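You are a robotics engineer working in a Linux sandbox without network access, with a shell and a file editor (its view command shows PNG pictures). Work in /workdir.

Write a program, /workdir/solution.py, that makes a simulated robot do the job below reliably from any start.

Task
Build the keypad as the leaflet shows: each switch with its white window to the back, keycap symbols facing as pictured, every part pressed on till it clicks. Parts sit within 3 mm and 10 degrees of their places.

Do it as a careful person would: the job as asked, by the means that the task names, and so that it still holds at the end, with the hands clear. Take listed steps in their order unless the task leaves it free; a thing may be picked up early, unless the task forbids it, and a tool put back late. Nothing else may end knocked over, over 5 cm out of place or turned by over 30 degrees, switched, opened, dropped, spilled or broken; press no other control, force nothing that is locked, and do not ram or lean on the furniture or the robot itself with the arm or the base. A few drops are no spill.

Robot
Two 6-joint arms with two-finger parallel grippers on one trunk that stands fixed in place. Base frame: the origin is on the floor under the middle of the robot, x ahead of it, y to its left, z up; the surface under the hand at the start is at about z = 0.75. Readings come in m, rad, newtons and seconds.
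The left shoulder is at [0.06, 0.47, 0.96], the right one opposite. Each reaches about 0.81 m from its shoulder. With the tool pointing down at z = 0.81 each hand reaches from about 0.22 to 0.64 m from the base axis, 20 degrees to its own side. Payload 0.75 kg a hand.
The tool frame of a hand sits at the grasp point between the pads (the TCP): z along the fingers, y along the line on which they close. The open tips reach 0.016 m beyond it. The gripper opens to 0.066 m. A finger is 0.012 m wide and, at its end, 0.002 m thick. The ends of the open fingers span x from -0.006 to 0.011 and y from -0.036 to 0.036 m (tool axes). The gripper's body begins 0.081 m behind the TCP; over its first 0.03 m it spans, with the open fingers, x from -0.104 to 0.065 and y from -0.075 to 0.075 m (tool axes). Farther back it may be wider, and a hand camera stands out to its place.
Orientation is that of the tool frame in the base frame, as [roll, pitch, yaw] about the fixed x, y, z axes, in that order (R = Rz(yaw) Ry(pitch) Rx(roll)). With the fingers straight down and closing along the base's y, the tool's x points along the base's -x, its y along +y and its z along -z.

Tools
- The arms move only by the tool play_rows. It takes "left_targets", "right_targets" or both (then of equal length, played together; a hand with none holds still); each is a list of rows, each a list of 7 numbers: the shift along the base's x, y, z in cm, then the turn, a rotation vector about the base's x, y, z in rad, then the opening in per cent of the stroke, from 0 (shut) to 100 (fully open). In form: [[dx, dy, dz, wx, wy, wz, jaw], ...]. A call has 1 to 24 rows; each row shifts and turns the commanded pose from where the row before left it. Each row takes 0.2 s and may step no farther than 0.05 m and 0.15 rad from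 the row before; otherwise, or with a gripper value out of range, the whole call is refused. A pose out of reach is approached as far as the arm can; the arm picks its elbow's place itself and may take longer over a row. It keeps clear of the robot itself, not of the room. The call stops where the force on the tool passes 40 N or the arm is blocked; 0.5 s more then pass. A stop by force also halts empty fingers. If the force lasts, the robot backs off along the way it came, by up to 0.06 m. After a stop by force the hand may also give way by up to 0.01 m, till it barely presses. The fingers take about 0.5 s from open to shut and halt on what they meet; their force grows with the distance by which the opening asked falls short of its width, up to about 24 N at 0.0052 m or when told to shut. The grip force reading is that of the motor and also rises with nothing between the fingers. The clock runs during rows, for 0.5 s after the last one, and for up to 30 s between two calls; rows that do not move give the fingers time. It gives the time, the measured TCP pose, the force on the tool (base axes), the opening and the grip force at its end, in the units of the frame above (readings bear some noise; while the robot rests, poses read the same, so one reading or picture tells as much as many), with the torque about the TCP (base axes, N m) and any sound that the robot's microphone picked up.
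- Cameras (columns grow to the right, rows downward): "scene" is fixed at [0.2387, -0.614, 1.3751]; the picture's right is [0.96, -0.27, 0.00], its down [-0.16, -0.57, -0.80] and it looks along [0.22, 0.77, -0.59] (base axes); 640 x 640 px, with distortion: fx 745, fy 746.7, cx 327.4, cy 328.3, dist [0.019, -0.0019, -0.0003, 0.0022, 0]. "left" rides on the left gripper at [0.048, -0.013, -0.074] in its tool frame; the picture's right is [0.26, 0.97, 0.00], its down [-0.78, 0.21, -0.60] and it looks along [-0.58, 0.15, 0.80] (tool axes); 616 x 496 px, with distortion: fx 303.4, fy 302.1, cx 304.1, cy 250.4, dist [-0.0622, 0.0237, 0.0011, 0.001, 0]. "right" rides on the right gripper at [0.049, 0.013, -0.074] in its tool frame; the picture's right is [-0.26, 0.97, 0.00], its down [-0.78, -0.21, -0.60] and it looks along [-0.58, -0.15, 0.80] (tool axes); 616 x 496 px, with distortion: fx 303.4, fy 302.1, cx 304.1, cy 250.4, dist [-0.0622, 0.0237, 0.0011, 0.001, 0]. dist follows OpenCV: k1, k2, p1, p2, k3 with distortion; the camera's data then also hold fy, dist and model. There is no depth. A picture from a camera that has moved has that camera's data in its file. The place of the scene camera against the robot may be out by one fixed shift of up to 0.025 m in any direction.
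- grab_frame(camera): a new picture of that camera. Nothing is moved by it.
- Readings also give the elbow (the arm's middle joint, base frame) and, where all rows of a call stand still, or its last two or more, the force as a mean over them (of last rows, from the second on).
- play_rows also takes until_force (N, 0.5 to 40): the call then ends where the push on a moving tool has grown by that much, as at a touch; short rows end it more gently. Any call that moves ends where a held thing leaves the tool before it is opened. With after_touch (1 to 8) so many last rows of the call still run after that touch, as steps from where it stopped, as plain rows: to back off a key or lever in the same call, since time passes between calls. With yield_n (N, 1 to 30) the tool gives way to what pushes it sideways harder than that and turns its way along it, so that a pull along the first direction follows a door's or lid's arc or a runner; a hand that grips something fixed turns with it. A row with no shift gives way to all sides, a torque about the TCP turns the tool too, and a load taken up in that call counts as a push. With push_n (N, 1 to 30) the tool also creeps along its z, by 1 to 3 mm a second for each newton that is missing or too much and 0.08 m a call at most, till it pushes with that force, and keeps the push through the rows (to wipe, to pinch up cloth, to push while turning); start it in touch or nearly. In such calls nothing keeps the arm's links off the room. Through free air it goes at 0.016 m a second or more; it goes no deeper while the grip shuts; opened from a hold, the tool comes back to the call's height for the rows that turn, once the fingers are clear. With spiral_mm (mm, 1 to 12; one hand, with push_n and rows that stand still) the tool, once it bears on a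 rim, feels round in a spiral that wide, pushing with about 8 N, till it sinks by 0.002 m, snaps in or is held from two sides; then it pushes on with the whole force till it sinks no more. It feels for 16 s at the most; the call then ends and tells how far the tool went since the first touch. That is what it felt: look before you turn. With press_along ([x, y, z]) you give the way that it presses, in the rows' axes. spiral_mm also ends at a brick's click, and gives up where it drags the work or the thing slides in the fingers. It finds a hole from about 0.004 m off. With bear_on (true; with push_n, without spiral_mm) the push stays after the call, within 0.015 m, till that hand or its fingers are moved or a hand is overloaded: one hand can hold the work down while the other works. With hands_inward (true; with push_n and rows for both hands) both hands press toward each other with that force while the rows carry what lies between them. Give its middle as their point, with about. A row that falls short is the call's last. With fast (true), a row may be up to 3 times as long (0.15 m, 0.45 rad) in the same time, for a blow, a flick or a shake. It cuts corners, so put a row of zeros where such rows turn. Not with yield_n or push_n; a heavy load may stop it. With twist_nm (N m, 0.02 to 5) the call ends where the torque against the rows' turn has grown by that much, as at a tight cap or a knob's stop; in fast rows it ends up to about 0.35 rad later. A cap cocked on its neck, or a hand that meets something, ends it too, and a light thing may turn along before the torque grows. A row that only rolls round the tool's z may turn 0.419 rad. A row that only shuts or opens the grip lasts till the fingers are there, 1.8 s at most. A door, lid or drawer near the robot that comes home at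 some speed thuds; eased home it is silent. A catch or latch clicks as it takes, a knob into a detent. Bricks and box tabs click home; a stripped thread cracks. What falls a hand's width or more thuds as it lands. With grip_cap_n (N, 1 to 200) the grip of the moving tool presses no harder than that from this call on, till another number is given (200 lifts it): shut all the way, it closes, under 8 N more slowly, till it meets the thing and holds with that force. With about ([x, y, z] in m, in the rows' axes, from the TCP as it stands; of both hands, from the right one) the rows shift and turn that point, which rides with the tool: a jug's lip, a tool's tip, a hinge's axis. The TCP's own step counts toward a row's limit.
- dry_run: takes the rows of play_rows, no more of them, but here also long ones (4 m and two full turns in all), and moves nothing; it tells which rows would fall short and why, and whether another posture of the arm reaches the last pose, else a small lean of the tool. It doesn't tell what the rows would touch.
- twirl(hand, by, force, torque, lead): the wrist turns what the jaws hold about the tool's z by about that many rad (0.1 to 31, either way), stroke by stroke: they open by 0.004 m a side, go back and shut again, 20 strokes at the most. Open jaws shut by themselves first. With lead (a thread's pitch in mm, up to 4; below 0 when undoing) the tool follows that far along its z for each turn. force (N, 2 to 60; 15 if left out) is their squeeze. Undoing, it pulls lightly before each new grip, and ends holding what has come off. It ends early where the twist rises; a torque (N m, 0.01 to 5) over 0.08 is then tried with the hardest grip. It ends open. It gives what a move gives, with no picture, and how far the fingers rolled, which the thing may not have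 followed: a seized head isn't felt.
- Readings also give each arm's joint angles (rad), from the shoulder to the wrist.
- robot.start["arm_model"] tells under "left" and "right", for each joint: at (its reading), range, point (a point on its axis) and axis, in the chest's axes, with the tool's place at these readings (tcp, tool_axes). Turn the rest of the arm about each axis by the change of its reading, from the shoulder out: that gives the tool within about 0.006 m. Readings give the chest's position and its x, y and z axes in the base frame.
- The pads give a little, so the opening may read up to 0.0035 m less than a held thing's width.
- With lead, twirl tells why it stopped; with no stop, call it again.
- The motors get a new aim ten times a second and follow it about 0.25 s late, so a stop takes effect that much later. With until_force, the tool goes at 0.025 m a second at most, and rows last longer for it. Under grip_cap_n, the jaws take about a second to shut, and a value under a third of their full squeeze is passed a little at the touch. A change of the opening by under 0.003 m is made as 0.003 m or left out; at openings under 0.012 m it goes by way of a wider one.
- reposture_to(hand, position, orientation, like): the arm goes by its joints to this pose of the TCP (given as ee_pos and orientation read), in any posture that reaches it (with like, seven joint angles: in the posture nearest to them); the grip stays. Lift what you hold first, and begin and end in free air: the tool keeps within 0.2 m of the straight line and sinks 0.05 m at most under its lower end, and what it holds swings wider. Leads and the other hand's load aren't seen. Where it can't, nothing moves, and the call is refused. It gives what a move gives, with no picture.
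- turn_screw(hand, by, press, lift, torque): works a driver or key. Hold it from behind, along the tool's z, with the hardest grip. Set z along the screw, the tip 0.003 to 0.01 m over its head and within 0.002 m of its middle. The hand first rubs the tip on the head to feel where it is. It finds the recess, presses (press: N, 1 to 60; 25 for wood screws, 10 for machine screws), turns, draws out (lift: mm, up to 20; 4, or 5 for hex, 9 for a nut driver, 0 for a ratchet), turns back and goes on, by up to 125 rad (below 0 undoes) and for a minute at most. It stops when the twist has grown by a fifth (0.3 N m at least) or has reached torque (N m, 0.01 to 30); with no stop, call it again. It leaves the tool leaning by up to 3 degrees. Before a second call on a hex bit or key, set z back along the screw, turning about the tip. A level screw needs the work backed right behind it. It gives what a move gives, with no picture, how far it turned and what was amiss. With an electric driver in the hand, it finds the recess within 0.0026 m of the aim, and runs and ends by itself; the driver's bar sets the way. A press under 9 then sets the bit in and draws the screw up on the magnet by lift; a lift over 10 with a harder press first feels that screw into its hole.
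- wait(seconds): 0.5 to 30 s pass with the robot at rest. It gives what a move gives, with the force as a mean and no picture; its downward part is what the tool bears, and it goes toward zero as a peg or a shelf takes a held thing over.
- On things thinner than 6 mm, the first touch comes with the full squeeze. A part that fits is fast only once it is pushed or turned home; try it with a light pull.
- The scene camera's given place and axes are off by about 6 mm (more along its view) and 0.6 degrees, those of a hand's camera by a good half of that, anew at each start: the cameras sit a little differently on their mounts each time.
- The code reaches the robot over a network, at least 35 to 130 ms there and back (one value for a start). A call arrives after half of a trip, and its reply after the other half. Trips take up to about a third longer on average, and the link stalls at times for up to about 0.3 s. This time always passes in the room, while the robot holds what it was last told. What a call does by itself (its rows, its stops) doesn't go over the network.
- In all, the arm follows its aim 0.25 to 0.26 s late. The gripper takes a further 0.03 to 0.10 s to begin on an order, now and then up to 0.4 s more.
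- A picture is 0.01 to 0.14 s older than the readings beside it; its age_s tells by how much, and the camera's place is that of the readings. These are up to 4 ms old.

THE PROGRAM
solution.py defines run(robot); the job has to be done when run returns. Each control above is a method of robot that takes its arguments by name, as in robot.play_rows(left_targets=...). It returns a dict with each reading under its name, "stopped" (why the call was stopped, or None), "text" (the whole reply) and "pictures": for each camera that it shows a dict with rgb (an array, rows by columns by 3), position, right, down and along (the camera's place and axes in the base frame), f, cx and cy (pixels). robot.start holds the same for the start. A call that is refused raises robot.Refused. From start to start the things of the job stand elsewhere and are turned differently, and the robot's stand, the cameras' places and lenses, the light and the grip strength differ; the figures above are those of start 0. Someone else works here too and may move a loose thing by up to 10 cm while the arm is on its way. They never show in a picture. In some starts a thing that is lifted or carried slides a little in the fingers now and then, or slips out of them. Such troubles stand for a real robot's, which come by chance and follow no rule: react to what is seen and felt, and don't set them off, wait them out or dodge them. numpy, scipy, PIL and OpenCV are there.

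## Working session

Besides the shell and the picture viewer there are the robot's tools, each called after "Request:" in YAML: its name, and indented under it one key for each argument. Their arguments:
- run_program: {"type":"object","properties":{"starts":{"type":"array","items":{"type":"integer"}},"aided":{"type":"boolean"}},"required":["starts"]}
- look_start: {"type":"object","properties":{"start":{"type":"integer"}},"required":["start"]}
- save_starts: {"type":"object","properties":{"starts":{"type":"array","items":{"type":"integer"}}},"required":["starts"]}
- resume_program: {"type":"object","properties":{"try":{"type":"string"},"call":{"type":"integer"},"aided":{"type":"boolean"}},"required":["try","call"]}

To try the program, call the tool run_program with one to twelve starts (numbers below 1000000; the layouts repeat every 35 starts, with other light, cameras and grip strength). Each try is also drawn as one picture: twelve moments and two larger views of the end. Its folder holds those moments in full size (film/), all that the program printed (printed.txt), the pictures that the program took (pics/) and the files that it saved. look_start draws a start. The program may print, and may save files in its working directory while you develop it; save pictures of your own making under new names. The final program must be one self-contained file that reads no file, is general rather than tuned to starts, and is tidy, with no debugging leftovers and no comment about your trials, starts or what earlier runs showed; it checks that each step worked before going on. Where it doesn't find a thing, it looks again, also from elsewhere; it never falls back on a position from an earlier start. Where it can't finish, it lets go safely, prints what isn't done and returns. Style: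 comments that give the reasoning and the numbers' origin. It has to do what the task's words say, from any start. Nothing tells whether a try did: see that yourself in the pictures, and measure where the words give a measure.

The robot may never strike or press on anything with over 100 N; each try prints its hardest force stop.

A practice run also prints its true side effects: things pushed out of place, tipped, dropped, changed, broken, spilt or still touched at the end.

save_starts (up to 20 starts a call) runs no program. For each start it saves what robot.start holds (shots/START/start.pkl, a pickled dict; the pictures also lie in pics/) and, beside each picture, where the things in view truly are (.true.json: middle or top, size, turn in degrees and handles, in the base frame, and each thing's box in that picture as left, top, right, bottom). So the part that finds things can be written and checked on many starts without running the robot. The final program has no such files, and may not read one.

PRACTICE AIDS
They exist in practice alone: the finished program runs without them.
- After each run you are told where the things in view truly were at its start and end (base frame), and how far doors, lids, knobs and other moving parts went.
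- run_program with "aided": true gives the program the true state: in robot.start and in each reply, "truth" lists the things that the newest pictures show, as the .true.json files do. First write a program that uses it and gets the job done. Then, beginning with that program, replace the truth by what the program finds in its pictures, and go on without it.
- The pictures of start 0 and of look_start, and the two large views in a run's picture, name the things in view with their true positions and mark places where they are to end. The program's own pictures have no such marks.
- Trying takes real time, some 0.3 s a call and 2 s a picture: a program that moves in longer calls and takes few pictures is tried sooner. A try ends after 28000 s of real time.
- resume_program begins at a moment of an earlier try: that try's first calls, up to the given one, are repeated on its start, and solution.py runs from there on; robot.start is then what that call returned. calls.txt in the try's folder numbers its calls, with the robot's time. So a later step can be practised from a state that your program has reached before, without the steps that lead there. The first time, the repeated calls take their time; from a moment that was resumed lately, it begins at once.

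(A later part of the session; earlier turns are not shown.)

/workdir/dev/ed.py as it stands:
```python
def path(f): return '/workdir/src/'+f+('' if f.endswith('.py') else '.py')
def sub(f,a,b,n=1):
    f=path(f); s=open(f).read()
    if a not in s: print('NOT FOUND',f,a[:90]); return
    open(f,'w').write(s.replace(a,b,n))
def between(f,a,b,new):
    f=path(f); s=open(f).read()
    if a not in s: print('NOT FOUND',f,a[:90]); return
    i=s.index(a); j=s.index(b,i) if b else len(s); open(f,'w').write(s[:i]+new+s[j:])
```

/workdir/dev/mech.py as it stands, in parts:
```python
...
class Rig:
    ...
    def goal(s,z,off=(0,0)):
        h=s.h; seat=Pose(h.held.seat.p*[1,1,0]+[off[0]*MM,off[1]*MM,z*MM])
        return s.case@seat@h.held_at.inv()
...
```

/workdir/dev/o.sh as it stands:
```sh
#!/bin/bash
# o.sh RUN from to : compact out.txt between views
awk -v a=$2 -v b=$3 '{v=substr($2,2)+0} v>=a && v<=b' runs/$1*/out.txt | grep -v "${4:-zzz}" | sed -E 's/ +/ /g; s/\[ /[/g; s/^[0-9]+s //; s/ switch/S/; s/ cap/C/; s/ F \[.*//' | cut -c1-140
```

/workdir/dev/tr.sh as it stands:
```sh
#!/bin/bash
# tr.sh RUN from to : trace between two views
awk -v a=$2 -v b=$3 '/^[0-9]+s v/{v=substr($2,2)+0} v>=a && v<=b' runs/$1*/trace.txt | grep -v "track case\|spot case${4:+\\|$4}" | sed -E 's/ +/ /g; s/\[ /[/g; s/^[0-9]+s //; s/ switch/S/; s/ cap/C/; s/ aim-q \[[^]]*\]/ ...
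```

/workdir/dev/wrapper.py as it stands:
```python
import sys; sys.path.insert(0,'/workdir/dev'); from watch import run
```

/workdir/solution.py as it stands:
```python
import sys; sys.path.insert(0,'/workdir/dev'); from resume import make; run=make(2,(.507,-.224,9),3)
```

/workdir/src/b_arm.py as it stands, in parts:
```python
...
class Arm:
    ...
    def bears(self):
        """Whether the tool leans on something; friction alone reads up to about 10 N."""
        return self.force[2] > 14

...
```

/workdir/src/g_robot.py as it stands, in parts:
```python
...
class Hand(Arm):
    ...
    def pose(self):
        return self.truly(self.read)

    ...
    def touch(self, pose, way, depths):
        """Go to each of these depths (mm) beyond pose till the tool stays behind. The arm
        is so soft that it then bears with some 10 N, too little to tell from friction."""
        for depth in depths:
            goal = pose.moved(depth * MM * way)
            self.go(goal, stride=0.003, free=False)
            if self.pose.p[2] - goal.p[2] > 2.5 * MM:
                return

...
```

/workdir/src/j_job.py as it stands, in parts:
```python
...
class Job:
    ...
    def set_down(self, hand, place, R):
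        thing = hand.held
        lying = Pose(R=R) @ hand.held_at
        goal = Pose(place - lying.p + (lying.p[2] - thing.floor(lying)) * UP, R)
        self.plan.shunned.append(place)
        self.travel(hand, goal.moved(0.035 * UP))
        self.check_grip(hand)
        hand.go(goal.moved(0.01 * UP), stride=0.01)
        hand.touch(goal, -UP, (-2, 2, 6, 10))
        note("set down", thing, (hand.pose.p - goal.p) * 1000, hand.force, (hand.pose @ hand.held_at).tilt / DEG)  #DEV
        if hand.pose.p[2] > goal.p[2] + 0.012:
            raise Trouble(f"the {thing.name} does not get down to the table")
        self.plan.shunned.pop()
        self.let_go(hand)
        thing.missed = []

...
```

Request:
resume_program:
  try: "041_start62"
  call: 181
  aided: true

```text
start 62: the program ran to its end; ended at 603 s after 169 calls; force stops 1, the hardest at 40 N; side effects: none; picture: runs/042_start62/film.png
truly, at the start (base frame, m): keypad case middle [0.507, -0.224, 0.767], turned 9.0 degrees; blue key switch middle [0.365, -0.038, 0.759], turned 13.0 degrees; orange key switch middle [0.322, 0.144, 0.759], turned 85.0 degrees; purple key switch middle [0.471, 0.112, 0.759], turned -34.0 degrees; yellow keycap middle [0.639, -0.122, 0.755], turned 158.0 degrees; green keycap middle [0.449, 0.049, 0.755], turned 48.0 degrees; red keycap middle [0.412, 0.102, 0.755], turned 38.0 degrees; volume knob middle [0.447, -0.028, 0.758], turned -44.0 degrees; fuse middle [0.457, -0.303, 0.77], turned -90.0 degrees; fuse cap middle [0.457, -0.355, 0.78], turned -90.0 degrees; preamp valve middle [0.527, -0.303, 0.789], turned -90.0 degrees; keycap rack middle [0.449, -0.12, 0.755], turned -90.0 degrees; preamp valve middle [0.527, -0.355, 0.789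], turned -90.0 degrees; pilot lamp lens middle [0.457, -0.407, 0.778], turned -90.0 degrees; power valve middle [0.599, -0.303, 0.8], turned -90.0 degrees; preamp valve middle [0.527, -0.407, 0.789], turned -90.0 degrees
truly, at the end (base frame, m): keypad case middle [0.507, -0.224, 0.767], turned 9.0 degrees; blue key switch middle [0.469, -0.23, 0.773], turned 9.0 degrees; orange key switch middle [0.488, -0.227, 0.773], turned 9.0 degrees; purple key switch middle [0.507, -0.224, 0.773], turned 9.0 degrees; yellow keycap middle [0.639, -0.122, 0.755], turned 158.0 degrees; green keycap middle [0.449, 0.049, 0.755], turned 48.0 degrees; red keycap middle [0.412, 0.102, 0.755], turned 38.0 degrees; volume knob middle [0.447, -0.028, 0.758], turned -44.0 degrees; yellow power lead middle [0.283, 0.497, 0.752]; red patch lead middle [0.385, 0.497, 0.754]; pilot lamp lens middle [0.461, -0.402, 0.778], turned -93.0 degrees; fuse cap middle [0.463, -0.352, 0.78], turned -92.0 degrees; preamp valve middle [0.531, -0.406, 0.789], turned -93.0 degrees; amplifier chassis middle [0.517, -0.64, 0.815], turned -90.0 degrees; pedalboard middle [0.52, 0.67, 0.797], turned -90.0 degrees; preamp valve middle [0.533, -0.354, 0.789], turned -93.0 degrees
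Setback: the fingers do not get to the purple switch
Setback: stopped in row 3 (right hand): the force on the tool passed its limit at 40 N (the readings are from after the stop); the commanded pose is now the measured one
The keypad is built.
```

```bash
cd /workdir && cp dev/wrapper.py solution.py; bash dev/tr.sh 042_start62 12 22 | head -90
```

```text
 # r 5 [-38.4 -22.8 -8.2] -> [421.2 -244.9 858. ] F [3.9 2.1 -1. ] w 66.0 
v13 spot purpleS 1.71 [431.9 -261.2 758.9] y101 T36 ERR [0.9 1.8 0.9] y-2 T33
v13 ferry purpleS 4.2 right y-20/l42 -> [340. -170. 750.] y60/l15
 # r 11 [-25.9 -2.2 -67.4] -> [409.9 -247.5 792.8] F [0.7 1.8 3.3] w 46.9 
v14 track purpleS 1.7 [426. -244.5 752.1] y101 T33 ERR [-5. 18.5 -5.9] y-2 T33
 # r 4 [7.6 9. -30.9] -> [414.9 -244.1 760.9] F [-3.5 -4.4 3.9] w 46.9 
v15 track purpleS 1.69 [427.5 -248. 750.8] y101 T32 ERR [-3.5 15. -7.2] y-2 T33
 # r 3 [11.6 -5.6 -10.2] -> [422.1 -246.4 749.5] F [-8.5 -4.8 7.1] w 34.8 
 # r 3 [4.6 -2.1 -1. ] -> [423.5 -245.1 749.3] F [-13. -5.3 9.7] w 34.7 
 # r 2 [3.5 -3. 0.4] -> [427.2 -243.6 749.3] F [-8.3 -1. 5.4] w 34.8 
v15 SETBACK the fingers do not get to the purpleS
 # r 1 [-1.2 2.7 2.7] -> [430.2 -247.4 749.6] F [-6.3 -3.9 3.5] w 35.0 
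 # r 2 [0. 0. 0.] -> [431.4 -248.2 749.8] F [-3.9 -0.2 2.3] w 44.0 
 # r 6 [-4.2 -3.2 42.2] -> [431. -251.6 787.1] F [4.4 5.4 -6.4] w 44.0 
 # r 9 [62.4 42.9 74.1] -> [481.4 -203.8 867.8] F [-1.9 -1.5 0.5] w 66.0 
 # r 7 [-96.3 1.3 -31.8] -> [388.5 -206.4 829.8] F [1.5 1.7 -2.2] w 66.0 
v17 spot purpleS 1.62 [428.8 -250.1 759.7] y104 T38 ERR [-2.2 12.9 1.7] y-0 T33
v17 ferry purpleS 3.7 right y-1/l42 -> [330. -80. 750.] y60/l-0
 # r 10 [8. -44.8 -47.9] -> [407. -249.4 792.7] F [2.1 1.3 3.7] w 44.0 
v18 track purpleS 1.41 [423.7 -245.1 749.3] y99 T33 ERR [-7.3 17.9 -8.7] y-5 T33
 # r 4 [10.1 5.6 -30. ] -> [412.2 -244.9 760.4] F [-3.9 -3.5 4.7] w 44.0 
v19 track purpleS 1.77 [420.9 -247. 750.7] y102 T32 ERR [-10.1 16. -7.3] y-2 T33
 # r 1 [-3.5 -1.8 6.2] -> [411.3 -246. 760.8] F [3.8 3.3 -6.8] w 44.0 
 # r 3 [10.5 -0.5 -15.1] -> [419.1 -247.2 752.1] F [-4.8 -3.4 5.2] w 32.0 
 # r 2 [3. -0.4 -2.4] -> [419.3 -246.7 748.8] F [-9.6 -6.6 7.8] w 31.6 
 # r 1 [1.8 0.2 0.4] -> [420.3 -245.2 749. ] F [-8.9 -4.6 8.5] w 31.8 
 # r 2 [0. 0. 0.] -> [422.9 -245.4 749.1] F [-3.5 -2.6 4.4] w 14.3 
v19 gripped purpleS 14.3 [-2. 1.9 -0.1]
 # r 2 [-0.7 1. 35.1] -> [426. -244.3 778.6] F [3. 4.9 -6. ] w 14.3 
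 # r 14 [-86.9 164.7 4.4] -> [330.9 -84.1 791.6] F [-2.2 -2.2 2.5] w 14.3 
 # r 3 [1. 7.3 -22.1] -> [331.2 -81. 766.3] F [-4.6 -8.4 2.8] w 14.3 
 # r 3 [-1.7 -0.2 -8.8] -> [331.6 -77.9 759.1] F [-0.3 -1.9 2.9] w 14.3 
 # r 2 [0.7 -2.3 -4.9] -> [330. -77.8 755.6] F [-3.6 -4.6 5. ] w 14.3 
 # r 2 [0.8 -0.9 -4.3] -> [330.2 -77.7 755.4] F [-3.3 -3.9 10.4] w 14.3 
v19 set down purpleS [0. 2. -1.3] [-3.3 -3.9 10.4] 16.29
 # r 1 [0.1 5.4 10.1] -> [330.3 -77.4 755.5] F [-1.9 -2.4 2.3] w 14.3 
 # r 2 [0. 0. 0.] -> [330.3 -77.2 755.5] F [-3. -3.3 -0.5] w 23.1 
 # r 6 [0.7 1.6 47.8] -> [328.4 -77.9 792.8] F [0.8 -0.1 -5.6] w 23.1 
 # r 4 [-9.4 -12.7 7.6] -> [321.6 -86.8 805.4] F [6.6 8.6 -4.1] w 66.0 
v20 spot purpleS 1.61 [325.8 -80.4 756.3] y144 T35 ERR [-0.2 7.6 -1.7] y-3 T33
v20 ferry purpleS 0.3 right y55/l-0 -> [320. -150. 750.] y90/l-35
 # r 4 [4.8 7.2 -11.9] -> [325.4 -80. 800.9] F [-2.6 -5.3 1.4] w 42.0 
v21 track purpleS 1.61 [326. -80.4 755.4] y145 T34 ERR [-0. 7.6 -2.6] y-2 T33
 # r 4 [1.5 0.4 -33. ] -> [326.3 -80.9 769.2] F [-2.8 -5.8 2.2] w 42.0 
v22 track purpleS 1.61 [326.2 -80.8 755.3] y145 T37 ERR [0.2 7.2 -2.7] y-2 T33
 # r 3 [-1.3 -2.8 -15.8] -> [326.5 -80.6 756. ] F [0.2 -0.7 3.2] w 29.9 
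 # r 1 [-0.1 1.6 -1.8] -> [325.4 -82.3 751.8] F [-4.1 -7.8 2.1] w 29.9 
 # r 1 [2.1 3.4 9.5] -> [326. -80.9 751.8] F [1.9 2. -3.6] w 29.9 
 # r 1 [-0.1 -0.5 0.8] -> [326. -81.1 752. ] F [-0.5 -0.5 -3.6] w 29.9 
 # r 1 [0.1 0.3 0.7] -> [325.7 -81.4 752.2] F [0.8 1.7 -4.3] w 29.9 
 # r 1 [0.4 0.5 0.7] -> [326.1 -81.1 752.8] F [-1.4 -2. -3.6] w 29.9 
 # r 2 [0. 0. 0.] -> [326.3 -80.9 753.1] F [2.3 3.5 0. ] w 14.5 
v22 gripped purpleS 14.5 [-0.1 -0.2 -0.3]
 # r 2 [0.1 0.4 31.2] -> [326. -81.9 781.8] F [-0.1 1.1 -5.5] w 14.5 
 # r 11 [-10.7 -65.5 -3.7] -> [320.2 -149. 794.6] F [-2.2 -3.6 3.5] w 14.5 
 # r 3 [-1. -0.9 -26.6] -> [319.7 -148.7 768.7] F [1.6 1. 2.7] w 14.5 
 # r 4 [2.5 -2.2 -8.5] -> [319.4 -150.9 759.1] F [-2.1 -5.3 2.4] w 14.5 
 # r 2 [1.3 2. -3. ] -> [319.7 -150.7 755.9] F [-3.9 -4.5 1.3] w 14.5 
 # r 2 [-0.2 -0. -4.1] -> [320.3 -150.4 751.8] F [-4.9 -7.1 2.4] w 14.5 
 # r 2 [-0.7 0.8 -3.9] -> [320.6 -150.5 749.2] F [-2.9 -5.6 4.3] w 14.5 
v22 set down purpleS [0.6 0.8 -8.2] [-2.9 -5.6 4.3] 2.78
 # r 1 [0.3 0.9 5.2] -> [320.4 -150.8 749.5] F [-2.8 -5.2 -0.3] w 14.5 
 # r 2 [0. 0. 0.] -> [320.8 -150.2 748.2] F [0.8 2.2 -1.5] w 23.5 
 # r 6 [-0.5 5.9 42.3] -> [321.2 -145.1 784.6] F [6.3 10.5 -4.8] w 23.5 
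 # r 8 [0.1 -27.4 12.6] -> [320.6 -162.6 799.2] F [4.8 7.5 -4.4] w 66.0 
```

```bash
cd /workdir && bash dev/o.sh 042_start62 23 60 "track case\|in hand\|landed\|track purple" | head -40; grep -n -B8 -A5 "passed its limit" runs/042_start62/trace.txt | head -16 | sed -E 's/ +/ /g; s/ aim-q \[[^]]*\]//' | cut -c1-150
```

```text
v23 spot purpleS 1.76 [318.1 -153.8 755.6] y-176 T41 ERR [-0.9 8.2 -2.4] y-2 T33
v25 SETBACK stopped in row 3 (right hand): the force on the tool passed its limit at 40 N (the readings are from after the stop); the comman
v26 spot case 0.68 [509.2 -216.9 771. ] y6 T1 ERR [2.2 7.1 -1. ] y-3 T0
v27 spot purpleS 1.57 [353.4 -198. 754.9] y-177 T36 ERR [-2.6 5. -3.1] y-2 T33
v28 spot purpleS 1.45 [356.1 -197.4 759.6] y-177 T34 ERR [0.1 5.6 1.6] y-2 T33
v28 ferry purpleS 0.3 right y93/l-0 -> [330. -60. 750.] y120/l-35
v30 gripped purpleS 14.5 [0.7 -0.5 0.3]
v30 set down purpleS [0.6 1.5 -7.4] [-3. -8.7 4.7] 1.96
v31 spot purpleS 1.79 [329. -60.3 756.8] y-152 T1 ERR [-1. 7.7 -2.2] y-3 T0
v33 floor -0.48 [-0.6 -4.1 9.1]
v33 gripped purpleS 14.3 [-0.1 -0.4 -0.5]
v34 gauge [0.9 4.1 46.1] [-8.2 0.6 -1.1] TRUE [1.7 4.8 46. ] y-1 T12
v35 gauge [2.5 0.7 10.6] [0.5 -1.4 -0.1] TRUE [3.1 0.5 11. ] y0 T5
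v36 gauge [0. 0. 3.] [1.7 -1. -0.1] TRUE [-0.1 0. 3. ] y0 T5
v37 inspect purpleS 1.54 [-0.2 -0.1 1. ] [-0.1 0.6 -0.8] TRUE [-0.1 0. 2. ] y0 T0
v37 press 14 [-9.1 -5.3 24.2] [509. -220. 781.1] SNAP
v38 inspect purpleS 1.62 [-0.2 0.1 -0.2] [-0.1 0.8 -0.1] TRUE [-0.1 0. 1. ] y0 T0
v38 SEATED purpleS TRUE [-0.1 0. 1. ] y0 T0
v38 MB 441
97- # r 39 [ -0.5 -29.3 -24. ] -> [ 318.4 -167.7 793.5] F [ 1.7 2.9 -0.5] w 36.0 
98- # r 39 [ -0.5 -29.3 -24. ] -> [ 322.7 -176. 790.1] F [2.5 1.4 1. ] w 36.0 
99-494s v24 track purple switch 1.81 [ 304.5 -164.5 756.2] y-177 T36 ERR [-14.5 -2.5 -1.8] y-3 T33
100- # r 3 [-15.7 5.1 -22.7] -> [ 305.1 -174.2 768.4] F [-3.9 -3.6 2.3] w 36.0 
101-495s v25 track purple switch 1.39 [ 306.7 -165.5 754.5] y-176 T33 ERR [-12.3 -3.5 -3.5] y-2 T33
102- # r 1 [ 2.3 0.2 -1.5] -> [ 307.2 -174.6 766.4] F [-4.7 -4.4 2.7] w 36.0 
103- # r 3 [ -0.8 9.1 -11.3] -> [ 306.7 -167.3 755.9] F [-5.4 -7.9 10.8] w 24.0 
104- # r 1 [-0.1 1. -1.8] -> [ 306.8 -167.2 755.7] F [ -8.2 -13.5 20.2] w 24.0 
105: # r 3 [-0.3 2.4 -3.2] -> [ 307.6 -166.6 756.2] F [1.7 0.7 0.3] w 24.0 stopped in row 3 (right hand): the force on the tool passed its limit at 40
106:500s v25 SETBACK stopped in row 3 (right hand): the force on the tool passed its limit at 40 N (the readings are from after the stop); the command
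107- # r 1 [0. 0. 0.] -> [ 307.6 -166.7 756.2] F [2. 0.2 0.1] w 24.0 
108- # r 2 [0. 0. 0.] -> [ 307.2 -163.4 758.8] F [-0.5 0. 7.6] w 32.6 
109- # r 6 [ 0.1 -4.6 45.1] -> [ 305.1 -171.4 796.9] F [ 1.6 2.5 -5.5] w 33.0 
110- # r 57 [232. -48.5 75.9] -> [ 325.5 -199.3 849.5] F [ 0.2 -0.5 -5.4] w 66.0 
111- # r 57 [232. -48.5 75.9] -> [ 358.3 -229.3 888.6] F [-5.3 -6.1 0. ] w 66.0 
```

```bash
cd /workdir/dev && python - <<'E'
from ed import *
sub('g_robot','''        """Go to each of these depths (mm) beyond pose till the tool stays behind. The arm
        is so soft that it then bears with some 10 N, too little to tell from friction."""''','''        """Go to each of these depths (mm) beyond pose till the tool stays behind. In most
        postures the arm then bears with some 10 N, too little to tell from friction."""''')
sub('g_robot','''            if self.pose.p[2] - goal.p[2] > 2.5 * MM:
                return''','''            if self.pose.p[2] - goal.p[2] > 2.5 * MM or self.bears():
                return''')
sub('j_job','(-2, 2, 6, 10))','(-2, 2, 6, 10, 14))')
E
cd .. && cp dev/wrapper.py solution.py && python - <<'E'
import re,glob,numpy as np
# force read while descending freely vs in touch: how often is z force >14 without lag
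v=[]
for f in glob.glob('/workdir/runs/04*/out.txt')+glob.glob('/workdir/runs/03[678]*/out.txt'):
    for m in re.finditer(r'floor (-?[\d.]+) \[\s*(\S+)\s+(\S+)\s+(\S+?)\s*\]',open(f).read()): v.append([float(m[1]),float(m[4])])
v=np.array(v); print(len(v),np.percentile(v[:,1],[1,10,50,90,99]),np.percentile(v[:,0],[1,10,50,90,99]))
E
```

```text
181 [ 5.12  7.6  11.4  15.5  20.86] [-2.45  -1.55  -0.51   0.95   2.068]
```

Request:
run_program:
  starts: [138,62,140,141,142,143,144,145]
  aided: true

```text
start 138: the program ran to its end; ended at 781 s after 554 calls; force stops 0; side effects: none; picture: runs/043_start138/film.png
truly, at the start (base frame, m): keypad case middle [0.451, 0.174, 0.767], turned -54.0 degrees; blue key switch middle [0.572, 0.164, 0.759], turned -156.0 degrees; orange key switch middle [0.361, 0.117, 0.759], turned -102.0 degrees; purple key switch middle [0.445, 0.082, 0.759], turned 131.0 degrees; yellow keycap middle [0.305, 0.119, 0.755], turned -8.0 degrees; green keycap middle [0.626, -0.073, 0.755], turned -61.0 degrees; red keycap middle [0.555, -0.041, 0.755], turned -42.0 degrees; volume knob middle [0.555, 0.104, 0.758], turned -127.0 degrees; switch rack middle [0.449, 0.3, 0.755], turned -90.0 degrees; keycap rack middle [0.449, -0.02, 0.755], turned -90.0 degrees; leaflet middle [0.696, 0.216, 0.883], turned -90.0 degrees; fuse middle [0.457, -0.203, 0.77], turned -90.0 degrees; fuse cap middle [0.457, -0.255, 0.78], turned -90.0 degrees; preamp valve middle [0.527, -0.203, 0.789], turned -90.0 degrees; preamp valve middle [0.527, -0.255, 0.789], turned -90.0 degrees; red patch lead middle [0.385, 0.597, 0.754]
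truly, at the end (base frame, m): keypad case middle [0.455, 0.172, 0.767], turned -52.0 degrees; yellow keycap middle [0.432, 0.202, 0.784], turned -51.0 degrees; green keycap middle [0.443, 0.187, 0.784], turned -53.0 degrees; red keycap middle [0.455, 0.172, 0.784], turned -52.0 degrees; volume knob middle [0.477, 0.144, 0.782], turned 20.0 degrees; yellow power lead middle [0.283, 0.597, 0.752]; red patch lead middle [0.385, 0.597, 0.754]; amplifier chassis middle [0.517, -0.54, 0.815], turned -90.0 degrees; switch rack middle [0.449, 0.3, 0.755], turned -90.0 degrees; fuse cap middle [0.457, -0.255, 0.78], turned -90.0 degrees; preamp valve middle [0.527, -0.255, 0.789], turned -90.0 degrees; pedalboard middle [0.52, 0.77, 0.797], turned -90.0 degrees; power valve middle [0.599, -0.307, 0.8], turned -90.0 degrees; fuse middle [0.457, -0.203, 0.77], turned -90.0 degrees; valve rack middle [0.527, -0.255, 0.76], turned -90.0 degrees; preamp valve middle [0.527, -0.203, 0.789], turned -90.0 degrees
Setback: stopped in row 3 (left hand): the held thing left the tool; the commanded pose is now the measured one
Setback: stopped in row 10 (left hand): the held thing left the tool; the commanded pose is now the measured one
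Setback: stopped in row 2 (left hand): the held thing left the tool; the commanded pose is now the measured one
Setback: the yellow cap is not seen to be home
Setback: the green cap was not gripped
The keypad is built.

start 62: the program ran to its end; ended at 270 s after 159 calls; force stops 2, the hardest at 40 N; side effects: pad switch is still touched; picture: runs/043_start62/film.png
truly, at the start (base frame, m): keypad case middle [0.507, -0.224, 0.767], turned 9.0 degrees; blue key switch middle [0.365, -0.038, 0.759], turned 13.0 degrees; orange key switch middle [0.322, 0.144, 0.759], turned 85.0 degrees; purple key switch middle [0.471, 0.112, 0.759], turned -34.0 degrees; yellow keycap middle [0.639, -0.122, 0.755], turned 158.0 degrees; green keycap middle [0.449, 0.049, 0.755], turned 48.0 degrees; red keycap middle [0.412, 0.102, 0.755], turned 38.0 degrees; volume knob middle [0.447, -0.028, 0.758], turned -44.0 degrees; fuse middle [0.457, -0.303, 0.77], turned -90.0 degrees; fuse cap middle [0.457, -0.355, 0.78], turned -90.0 degrees; preamp valve middle [0.527, -0.303, 0.789], turned -90.0 degrees; keycap rack middle [0.449, -0.12, 0.755], turned -90.0 degrees; preamp valve middle [0.527, -0.355, 0.789], turned -90.0 degrees; pilot lamp lens middle [0.457, -0.407, 0.778], turned -90.0 degrees; power valve middle [0.599, -0.303, 0.8], turned -90.0 degrees; preamp valve middle [0.527, -0.407, 0.789], turned -90.0 degrees
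truly, at the end (base frame, m): keypad case middle [0.507, -0.224, 0.767], turned 9.0 degrees; blue key switch middle [0.469, -0.23, 0.773], turned 8.0 degrees; orange key switch middle [0.444, 0.077, 0.844], turned -2.0 degrees; purple key switch middle [0.471, 0.112, 0.759], turned -34.0 degrees; yellow keycap middle [0.639, -0.122, 0.755], turned 158.0 degrees; green keycap middle [0.449, 0.049, 0.755], turned 48.0 degrees; red keycap middle [0.412, 0.102, 0.755], turned 38.0 degrees; volume knob middle [0.447, -0.028, 0.758], turned -44.0 degrees; switch rack middle [0.449, 0.2, 0.755], turned -90.0 degrees; keycap rack middle [0.449, -0.12, 0.755], turned -90.0 degrees; leaflet middle [0.693, 0.153, 0.883], turned -82.0 degrees; fuse middle [0.457, -0.303, 0.77], turned -90.0 degrees; preamp valve middle [0.527, -0.303, 0.789], turned -90.0 degrees; power valve middle [0.599, -0.303, 0.8], turned -90.0 degrees; red patch lead middle [0.385, 0.497, 0.754]; fuse cap middle [0.457, -0.355, 0.78], turned -90.0 degrees
Setback: the orange switch is no longer there
Setback: the arm fell short
While recovering: the arm fell short
While recovering: the arm fell short
While recovering: the arm fell short
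While recovering: stopped in row 7 (left hand): the force on the tool passed its limit at 40 N (the readings are from after the stop) (hand on the other arm); the commanded pose is now the measured one
Setback: stopped in row 3 (right hand): the force on the tool passed its limit at 40 N (the readings are from after the stop) (hand on the other arm); the commanded pose is now the measured one
Setback: the arm fell short
Setback: the arm fell short
Setback: the arm fell short
Setback: the arm fell short
Setback: the arm fell short
Setback: the arm fell short
Setback: the arm fell short
Setback: the arm fell short
Setback: the arm fell short
Not done: orange switch, purple switch, yellow cap, green cap, red cap, knob

start 140: the program ran to its end; ended at 734 s after 532 calls; force stops 0; side effects: none; picture: runs/043_start140/film.png
truly, at the start (base frame, m): keypad case middle [0.423, 0.095, 0.767], turned -49.0 degrees; blue key switch middle [0.516, 0.027, 0.759], turned -1.0 degrees; orange key switch middle [0.544, 0.165, 0.759], turned -64.0 degrees; purple key switch middle [0.41, 0.323, 0.759], turned 172.0 degrees; yellow keycap middle [0.615, -0.129, 0.755], turned 49.0 degrees; green keycap middle [0.439, 0.238, 0.755], turned 171.0 degrees; red keycap middle [0.304, -0.143, 0.755], turned 27.0 degrees; volume knob middle [0.529, 0.219, 0.767], turned 104.0 degrees; switch rack middle [0.531, 0.249, 0.755], turned -96.0 degrees; keycap rack middle [0.499, -0.07, 0.755], turned -90.0 degrees; fuse middle [0.507, -0.253, 0.77], turned -90.0 degrees; fuse cap middle [0.507, -0.305, 0.78], turned -90.0 degrees; leaflet middle [0.763, 0.126, 0.883], turned -82.0 degrees; yellow power lead middle [0.333, 0.547, 0.752]
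truly, at the end (base frame, m): keypad case middle [0.337, 0.193, 0.767], turned -116.0 degrees; yellow keycap middle [0.354, 0.227, 0.784], turned -118.0 degrees; green keycap middle [0.345, 0.21, 0.784], turned -118.0 degrees; red keycap middle [0.337, 0.193, 0.784], turned -116.0 degrees; volume knob middle [0.321, 0.161, 0.782], turned 9.0 degrees; pilot lamp lens middle [0.507, -0.357, 0.778], turned -90.0 degrees; amplifier chassis middle [0.567, -0.59, 0.815], turned -90.0 degrees; fuse cap middle [0.507, -0.305, 0.78], turned -90.0 degrees; preamp valve middle [0.577, -0.357, 0.789], turned -90.0 degrees; fuse middle [0.507, -0.253, 0.77], turned -90.0 degrees; preamp valve middle [0.577, -0.305, 0.789], turned -90.0 degrees; valve rack middle [0.577, -0.305, 0.76], turned -90.0 degrees; switch rack middle [0.531, 0.249, 0.755], turned -96.0 degrees; power valve middle [0.649, -0.357, 0.8], turned -90.0 degrees; preamp valve middle [0.577, -0.253, 0.789], turned -90.0 degrees; rectifier valve middle [0.649, -0.305, 0.804], turned -90.0 degrees
Setback: the orange switch has turned in the fingers
Setback: the orange switch has turned in the fingers
Setback: stopped in row 2 (left hand): the held thing left the tool; the commanded pose is now the measured one
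Setback: the yellow cap is not seen to be home
Setback: the green cap lies otherwise than it seemed
The keypad is built.

start 141: the program ran to its end; ended at 768 s after 553 calls; force stops 3, the hardest at 40 N; side effects: none; picture: runs/043_start141/film.png
truly, at the start (base frame, m): keypad case middle [0.427, 0.09, 0.767], turned -56.0 degrees; blue key switch middle [0.315, 0.241, 0.759], turned 41.0 degrees; orange key switch middle [0.311, 0.006, 0.759], turned 63.0 degrees; purple key switch middle [0.318, 0.354, 0.759], turned 168.0 degrees; yellow keycap middle [0.549, -0.026, 0.755], turned -25.0 degrees; green keycap middle [0.508, 0.235, 0.76], turned -83.0 degrees; red keycap middle [0.467, -0.149, 0.755], turned -68.0 degrees; volume knob middle [0.36, 0.244, 0.767], turned 172.0 degrees; switch rack middle [0.429, 0.241, 0.755], turned -105.0 degrees; keycap rack middle [0.449, -0.07, 0.755], turned -90.0 degrees; fuse middle [0.457, -0.253, 0.77], turned -90.0 degrees; leaflet middle [0.677, 0.183, 0.883], turned -89.0 degrees; preamp valve middle [0.527, -0.253, 0.789], turned -90.0 degrees; preamp valve middle [0.527, -0.305, 0.789], turned -90.0 degrees; pilot lamp lens middle [0.457, -0.357, 0.778], turned -90.0 degrees; power valve middle [0.599, -0.253, 0.8], turned -90.0 degrees
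truly, at the end (base frame, m): keypad case middle [0.276, 0.111, 0.767], turned -75.0 degrees; yellow keycap middle [0.266, 0.148, 0.784], turned -74.0 degrees; green keycap middle [0.271, 0.129, 0.784], turned -75.0 degrees; red keycap middle [0.276, 0.111, 0.784], turned -75.0 degrees; volume knob middle [0.286, 0.076, 0.782], turned 123.0 degrees; yellow power lead middle [0.283, 0.547, 0.752]; red patch lead middle [0.385, 0.547, 0.754]; pilot lamp lens middle [0.457, -0.357, 0.778], turned -90.0 degrees; amplifier chassis middle [0.517, -0.59, 0.815], turned -90.0 degrees; fuse cap middle [0.457, -0.305, 0.78], turned -90.0 degrees; preamp valve middle [0.527, -0.357, 0.789], turned -90.0 degrees; preamp valve middle [0.527, -0.305, 0.789], turned -90.0 degrees; pedalboard middle [0.52, 0.72, 0.797], turned -90.0 degrees; fuse middle [0.457, -0.253, 0.77], turned -90.0 degrees; valve rack middle [0.527, -0.305, 0.76], turned -90.0 degrees; power valve middle [0.599, -0.357, 0.8], turned -90.0 degrees
Setback: stopped in row 4 (left hand): the force on the tool passed its limit at 40 N (the readings are from after the stop); the commanded pose is now the measured one
Setback: stopped in row 4 (left hand): the force on the tool passed its limit at 40 N (the readings are from after the stop); the commanded pose is now the measured one
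Setback: stopped in row 4 (left hand): the force on the tool passed its limit at 40 N (the readings are from after the stop); the commanded pose is now the measured one
Setback: the orange switch is not seen to be home
Setback: stopped in row 5 (left hand): the held thing left the tool; the commanded pose is now the measured one
The keypad is built.

start 142: the program ran to its end; ended at 618 s after 480 calls; force stops 0; side effects: none; picture: runs/043_start142/film.png
truly, at the start (base frame, m): keypad case middle [0.386, 0.039, 0.767], turned -29.0 degrees; blue key switch middle [0.442, 0.139, 0.759], turned -34.0 degrees; orange key switch middle [0.563, 0.086, 0.759], turned -84.0 degrees; purple key switch middle [0.309, 0.12, 0.759], turned 135.0 degrees; yellow keycap middle [0.531, -0.108, 0.755], turned -158.0 degrees; green keycap middle [0.461, 0.192, 0.764], turned 49.0 degrees; red keycap middle [0.426, -0.102, 0.764], turned 68.0 degrees; volume knob middle [0.488, 0.066, 0.758], turned 27.0 degrees; switch rack middle [0.467, 0.243, 0.755], turned -58.0 degrees; keycap rack middle [0.404, -0.106, 0.755], turned -67.0 degrees; leaflet middle [0.702, 0.005, 0.883], turned -95.0 degrees; red patch lead middle [0.385, 0.497, 0.754]; fuse middle [0.457, -0.303, 0.77], turned -90.0 degrees; yellow power lead middle [0.283, 0.497, 0.752]; fuse cap middle [0.457, -0.355, 0.78], turned -90.0 degrees; preamp valve middle [0.527, -0.303, 0.789], turned -90.0 degrees
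truly, at the end (base frame, m): keypad case middle [0.346, 0.185, 0.767], turned -76.0 degrees; yellow keycap middle [0.337, 0.221, 0.784], turned -76.0 degrees; green keycap middle [0.341, 0.203, 0.784], turned -77.0 degrees; red keycap middle [0.346, 0.184, 0.784], turned -76.0 degrees; volume knob middle [0.354, 0.15, 0.782], turned -167.0 degrees; pilot lamp lens middle [0.457, -0.407, 0.778], turned -90.0 degrees; fuse cap middle [0.457, -0.355, 0.78], turned -90.0 degrees; preamp valve middle [0.527, -0.407, 0.789], turned -90.0 degrees; pedalboard middle [0.52, 0.67, 0.797], turned -90.0 degrees; amplifier chassis middle [0.517, -0.64, 0.815], turned -90.0 degrees; preamp valve middle [0.527, -0.355, 0.789], turned -90.0 degrees; fuse middle [0.457, -0.303, 0.77], turned -90.0 degrees; valve rack middle [0.527, -0.355, 0.76], turned -90.0 degrees; preamp valve middle [0.527, -0.303, 0.789], turned -90.0 degrees; power valve middle [0.599, -0.407, 0.8], turned -90.0 degrees; rectifier valve middle [0.599, -0.355, 0.804], turned -90.0 degrees
Setback: the orange switch is no longer there
The keypad is built.

start 143: the program ran to its end; ended at 570 s after 407 calls; force stops 0; side effects: none; picture: runs/043_start143/film.png
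truly, at the start (base frame, m): keypad case middle [0.43, 0.06, 0.767], turned 125.0 degrees; blue key switch middle [0.274, 0.317, 0.759], turned -54.0 degrees; orange key switch middle [0.296, 0.163, 0.759], turned 126.0 degrees; purple key switch middle [0.509, 0.263, 0.759], turned -46.0 degrees; yellow keycap middle [0.469, -0.145, 0.755], turned 144.0 degrees; green keycap middle [0.512, 0.111, 0.755], turned 172.0 degrees; red keycap middle [0.305, 0.043, 0.755], turned 108.0 degrees; volume knob middle [0.408, 0.156, 0.758], turned 39.0 degrees; switch rack middle [0.399, 0.25, 0.755], turned -90.0 degrees; keycap rack middle [0.399, -0.07, 0.755], turned -90.0 degrees; fuse middle [0.407, -0.253, 0.77], turned -90.0 degrees; preamp valve middle [0.477, -0.253, 0.789], turned -90.0 degrees; leaflet middle [0.653, 0.123, 0.883], turned -86.0 degrees; fuse cap middle [0.407, -0.305, 0.78], turned -90.0 degrees; preamp valve middle [0.477, -0.305, 0.789], turned -90.0 degrees; power valve middle [0.549, -0.253, 0.8], turned -90.0 degrees
truly, at the end (base frame, m): keypad case middle [0.292, 0.104, 0.767], turned 164.0 degrees; purple key switch middle [0.292, 0.104, 0.773], turned 164.0 degrees; yellow keycap middle [0.328, 0.094, 0.784], turned 166.0 degrees; green keycap middle [0.31, 0.099, 0.784], turned 164.0 degrees; red keycap middle [0.292, 0.104, 0.784], turned 164.0 degrees; volume knob middle [0.257, 0.114, 0.782], turned 73.0 degrees; red patch lead middle [0.335, 0.547, 0.754]; amplifier chassis middle [0.467, -0.59, 0.815], turned -90.0 degrees; pilot lamp lens middle [0.407, -0.357, 0.778], turned -90.0 degrees; preamp valve middle [0.477, -0.357, 0.789], turned -90.0 degrees; fuse cap middle [0.407, -0.305, 0.78], turned -90.0 degrees; preamp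 valve middle [0.477, -0.305, 0.789], turned -90.0 degrees; power valve middle [0.549, -0.357, 0.8], turned -90.0 degrees; switch rack middle [0.399, 0.25, 0.755], turned -90.0 degrees; fuse middle [0.407, -0.253, 0.77], turned -90.0 degrees; valve rack middle [0.477, -0.305, 0.76], turned -90.0 degrees
The keypad is built.

start 144: the program ran to its end; ended at 600 s after 408 calls; force stops 0; side effects: none; picture: runs/043_start144/film.png
truly, at the start (base frame, m): keypad case middle [0.476, 0.043, 0.767], turned -66.0 degrees; blue key switch middle [0.557, -0.049, 0.759], turned -50.0 degrees; orange key switch middle [0.386, 0.129, 0.759], turned 112.0 degrees; purple key switch middle [0.429, 0.31, 0.759], turned 142.0 degrees; yellow keycap middle [0.4, 0.027, 0.755], turned -107.0 degrees; green keycap middle [0.598, -0.021, 0.755], turned 106.0 degrees; red keycap middle [0.371, -0.101, 0.755], turned -82.0 degrees; volume knob middle [0.557, 0.096, 0.758], turned 47.0 degrees; switch rack middle [0.499, 0.2, 0.755], turned -90.0 degrees; keycap rack middle [0.499, -0.12, 0.755], turned -90.0 degrees; fuse middle [0.507, -0.303, 0.77], turned -90.0 degrees; yellow power lead middle [0.333, 0.497, 0.752]; fuse cap middle [0.507, -0.355, 0.78], turned -90.0 degrees
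truly, at the end (base frame, m): keypad case middle [0.303, 0.093, 0.767], turned 103.0 degrees; purple key switch middle [0.303, 0.093, 0.773], turned 103.0 degrees; yellow keycap middle [0.312, 0.056, 0.784], turned 104.0 degrees; green keycap middle [0.307, 0.075, 0.784], turned 103.0 degrees; red keycap middle [0.303, 0.093, 0.784], turned 104.0 degrees; volume knob middle [0.295, 0.128, 0.782], turned 147.0 degrees; yellow power lead middle [0.333, 0.497, 0.752]; red patch lead middle [0.435, 0.497, 0.754]; pilot lamp lens middle [0.507, -0.407, 0.778], turned -90.0 degrees; fuse cap middle [0.507, -0.355, 0.78], turned -90.0 degrees; preamp valve middle [0.577, -0.407, 0.789], turned -90.0 degrees; pedalboard middle [0.57, 0.67, 0.797], turned -90.0 degrees; fuse middle [0.507, -0.303, 0.77], turned -90.0 degrees; amplifier chassis middle [0.567, -0.64, 0.815], turned -90.0 degrees; preamp valve middle [0.577, -0.355, 0.789], turned -90.0 degrees; valve rack middle [0.577, -0.355, 0.76], turned -90.0 degrees
The keypad is built.

start 145: the program ran to its end; ended at 644 s after 439 calls; force stops 0; side effects: none; picture: runs/043_start145/film.png
truly, at the start (base frame, m): keypad case middle [0.491, -0.114, 0.767], turned -17.0 degrees; blue key switch middle [0.4, 0.136, 0.759], turned 17.0 degrees; orange key switch middle [0.618, -0.082, 0.759], turned 81.0 degrees; purple key switch middle [0.36, -0.139, 0.759], turned 100.0 degrees; yellow keycap middle [0.338, -0.102, 0.755], turned 36.0 degrees; green keycap middle [0.29, -0.01, 0.755], turned -145.0 degrees; red keycap middle [0.511, -0.038, 0.755], turned -178.0 degrees; volume knob middle [0.35, -0.229, 0.758], turned -2.0 degrees; switch rack middle [0.499, 0.05, 0.755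], turned -90.0 degrees; keycap rack middle [0.499, -0.27, 0.755], turned -90.0 degrees; fuse middle [0.507, -0.453, 0.77], turned -90.0 degrees; yellow power lead middle [0.333, 0.347, 0.752]; red patch lead middle [0.435, 0.347, 0.754]; preamp valve middle [0.577, -0.453, 0.789], turned -90.0 degrees
truly, at the end (base frame, m): keypad case middle [0.313, 0.107, 0.767], turned 91.0 degrees; purple key switch middle [0.313, 0.107, 0.773], turned 91.0 degrees; yellow keycap middle [0.314, 0.069, 0.784], turned 91.0 degrees; green keycap middle [0.313, 0.088, 0.784], turned 91.0 degrees; red keycap middle [0.313, 0.107, 0.784], turned 91.0 degrees; volume knob middle [0.313, 0.143, 0.782], turned 14.0 degrees; jack plug middle [0.405, 0.439, 0.757], turned 0.0 degrees; yellow power lead middle [0.333, 0.347, 0.752]; jack plug middle [0.465, 0.439, 0.757], turned 0.0 degrees; fuse cap middle [0.507, -0.505, 0.78], turned -90.0 degrees; pilot lamp lens middle [0.507, -0.557, 0.778], turned -90.0 degrees; fuse middle [0.507, -0.453, 0.77], turned -90.0 degrees; red patch lead middle [0.435, 0.347, 0.754]; pedalboard middle [0.57, 0.52, 0.797], turned -90.0 degrees; preamp valve middle [0.577, -0.505, 0.789], turned -90.0 degrees; preamp valve middle [0.577, -0.453, 0.789], turned -90.0 degrees
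The keypad is built.
```

```bash
cd /workdir && grep -n "SETBACK" runs/043_start62/out.txt | head -3; bash dev/tr.sh 043_start62 23 40 | head -48
```

```text
38:150s v24 SETBACK the orange switch is no longer there
45:187s v28 SETBACK the arm fell short
46:224s v28 SETBACK stopped in row 3 (right hand): the force on the tool passed its limit at 40 N (the readings are from after the stop) (hand on the other arm); the commanded pose is now the measured one
v23 spot orangeS 1.64 [319.5 150.1 759.1] y82 T0 ERR [-2.5 6.1 0.1] y-3 T0
v23 ferry orangeS 0.5 right y-98/l-27 -> [320. -130. 750.] y60/l-27
 # r 24 [18.4 6.3 -16.1] -> [318.8 137.3 795.1] F [-2.5 -3.7 3.1] w 42.0 
v24 lost orangeS 0.0
v24 track orangeS 0.0 none
v24 SETBACK the orangeS is no longer there
 # r 1 [1.7 6.1 16.4] -> [319.4 141.6 806.9] F [-7.1 -14.9 2.4] w 42.0 
 # r 2 [0. 0. 0.] -> [320.5 141.6 807.6] F [-6.8 -15.3 1.8] w 51.0 
 # r 6 [1.2 -1.1 61.2] -> [319.9 138.6 849.3] F [1.4 1.7 -4.6] w 51.0 
 # r 18 [204.6 -323. 17.4] -> [525.9 -185.9 875.3] F [15.2 8.1 -0.5] w 66.0 
 # r 24 [-219.5 319.5 -67.6] -> [306.2 130.9 816.2] F [-2.1 -4.7 1.7] w 66.0 
v26 spot orangeS 1.72 [320.7 151.5 757.8] y82 T1 ERR [-1.3 7.5 -1.2] y-3 T0
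v26 ferry orangeS 0.6 left y-8/l-0 -> [300. -30. 750.] y-60/l-0
 # r 32 [-2.3 -627.3 201.2] -> [306.5 133.9 833.8] F [-3.4 -7.2 2.1] w 66.0 
 # r 32 [-2.3 -627.3 201.2] -> [255.9 32.6 853.7] F [4. 10.4 -2.2] w 66.0 
 # l 20 [20.9 -349.1 -206.4] -> [321.3 152.9 793.2] F [-0.9 0.9 2.2] w 42.0 
v27 track orangeS 1.58 [321. 139.9 750.8] y84 T0 ERR [-1. -4.1 -8.2] y-1 T0
 # l 3 [1.2 -16.2 -26.3] -> [321.7 141.8 765.2] F [-4.9 6.8 2.2] w 42.0 
v28 track orangeS 1.55 [320.6 139.8 753.4] y84 T0 ERR [-1.4 -4.2 -5.6] y-1 T0
 # l 3 [-2.3 1.2 -14. ] -> [320. 142.9 751.2] F [-3.8 5. 3.5] w 29.9 
 # l 1 [3.1 -2.4 1. ] -> [321.3 139.9 751. ] F [-4. 3.9 1.6] w 29.9 
 # l 1 [-0.2 -0. 0.3] -> [321.4 139.7 751.1] F [-3.2 3.3 1.5] w 29.9 
 # l 1 [-0.3 0.3 -0.7] -> [321.7 139.4 751.1] F [-2.2 3.2 1.6] w 29.9 
 # l 1 [-0.5 0.4 -0.1] -> [320.8 138.9 751.1] F [-2.7 1.3 -0.3] w 29.9 
 # l 1 [0.3 0.6 -0.3] -> [320.8 138.9 751.1] F [-2.1 0.9 0.8] w 29.9 
 # l 1 [0.1 0.5 -0.2] -> [320.3 140.4 751.3] F [-4.1 5.8 2.3] w 29.9 
 # l 2 [0. 0. 0.] -> [320.5 140.5 751.3] F [-1.8 2.9 2.1] w 14.5 
v28 gripped orangeS 14.5 [-0.7 0.6 1. ]
 # l 3 [2. -2.4 37.3] -> [320. 141.3 777.2] F [0.1 -0.4 -5.8] w 14.5 
 # l 11 [-26.5 -167.5 6. ] -> [320.2 128.1 819. ] F [-4.7 6.7 0.9] w 14.5 
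v28 SETBACK the arm fell short
 # l 6 [15.1 154.6 24.8] -> [336.1 275.3 843.2] F [6.1 -4.1 -3.4] w 14.5 
 # l 9 [17.6 149.8 51.5] -> [351.6 422.7 892.8] F [0.5 -0.7 -5.3] w 14.5 
 # l 30 [17.4 -348.1 -12.3] -> [421.3 178.1 884.6] F [-7.2 5.9 -0.2] w 14.5 
 # l 30 [17.4 -348.1 -12.3] -> [382.5 87.9 877. ] F [-4.3 10.1 -1.7] w 14.5 
 # l 6 [20.9 154.4 12.9] -> [384.6 137.1 879.1] F [7.7 -5.7 -2.2] w 14.5 
 # l 5 [2.6 48.7 32. ] -> [384.5 146.2 880.8] F [6.6 -4.4 -2.2] w 14.5 
 # l 50 [-71.9 -216.7 -41.9] -> [358.8 50.1 851.1] F [-5.5 7.8 0.5] w 14.5 
 # l 50 [-71.9 -216.7 -41.9] -> [346.8 -33.9 858.9] F [0.1 2.5 9.2] w 14.5 
 # l 50 [-71.9 -216.7 -41.9] -> [346.5 -34. 858.8] F [4.9 -5.8 7.8] w 14.5 
 # l 7 [19.8 34.9 -1.9] -> [346.2 -1.2 836.1] F [6.1 -10.7 -1.7] w 14.5 
 # l 10 [2.6 30.2 8.8] -> [350.1 11.6 830.8] F [6.3 -11.1 -2.6] w 14.5 
 # l 8 [-14.5 -81.9 3.4] -> [350.1 11.7 831. ] F [6.2 -10.7 -2.8] w 14.5 
 # l 2 [0.1 83.1 -34.3] -> [350.1 11.7 831. ] F [7.1 -9.9 -3.1] w 14.5 
 # l 4 [0.6 -0.8 31.4] -> [347.6 15.4 851.9] F [0.9 -0.6 -10.9] w 14.5 
 # l 7 [-11.9 -91.2 1.5] -> [387.8 -33.8 847. ] F [10. -13.9 0.9] w 14.5 stopped in row 7 (left hand): the force on the tool 
 # l 28 [-86.6 535.8 145. ] -> [365.8 -5.1 851. ] F [12.8 -16.7 -4.4] w 14.5 
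 # l 28 [-86.6 535.8 145. ] -> [366. -4.7 851.1] F [11.2 -14.7 -5.9] w 14.5 
```

```bash
cd /workdir && grep -n "SETBACK" runs/043_start141/out.txt | cut -c1-100; grep -B9 -A1 "passed its limit" runs/043_start141/trace.txt | grep -v "track case" | head -14 | sed -E 's/ +/ /g; s/ aim-q \[[^]]*\]//' | cut -c1-130
```

```text
63:202s v33 SETBACK stopped in row 4 (left hand): the force on the tool passed its limit at 40 N (th
70:228s v36 SETBACK stopped in row 4 (left hand): the force on the tool passed its limit at 40 N (th
80:264s v40 SETBACK stopped in row 4 (left hand): the force on the tool passed its limit at 40 N (th
96:316s v46 SETBACK the orange switch is not seen to be home
160:514s v74 SETBACK stopped in row 5 (left hand): the held thing left the tool; the commanded pose 
 # l 3 [ 2.2 -2.6 39.2] -> [272.1 135.6 807. ] F [-0.5 1.4 -5.1] w 0.0 
 # l 4 [-0.2 -0.9 -5.7] -> [274.7 133.2 807.7] F [-1.7 3.5 -0.5] w 50.2 
195s v33 inspect orange switch 1.67 [0.5 1.1 5.4] [10.7 0.4 0.7] TRUE [0.8 1.8 5. ] y0 T14
 # l 4 [-0.1 -0.9 -9.4] -> [276.3 129.8 800.6] F [-0.4 -0.5 1.4] w 0.0 
 # l 4 [ -1.3 1.4 -15.1] -> [274.5 130.8 787.4] F [-1.8 1.3 2. ] w 0.0 
 # l 1 [0.4 0.2 3.4] -> [274.2 132.7 787.4] F [-1.8 2.5 0. ] w 0.0 
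 # l 1 [ 0.1 -1.1 -0. ] -> [274.8 132. 787.3] F [ 0.1 -0.2 0.7] w 0.0 
 # l 3 [ -0.8 0.9 -11. ] -> [274.5 131.3 786. ] F [-6. 8.6 16.6] w 0.0 
 # l 4 [ -5.4 8.2 -17.6] -> [273.3 130.6 785.6] F [-0.7 1.6 1.9] w 1.2 stopped in row 4 (left hand): the force on the tool passed 
202s v33 SETBACK stopped in row 4 (left hand): the force on the tool passed its limit at 40 N (the readings are from after the sto
 # l 1 [0. 0. 0.] -> [273.6 130.6 785.7] F [-1.5 1.6 0.8] w 0.5 
--
 # l 2 [ 5.4 -8.2 17.6] -> [274.9 131.3 786. ] F [-4.1 6.6 15.5] w 0.0 
 # l 3 [ 2.3 -2.3 39.5] -> [272.1 134.9 807.2] F [-0.1 0.4 -6.4] w 0.0 
```

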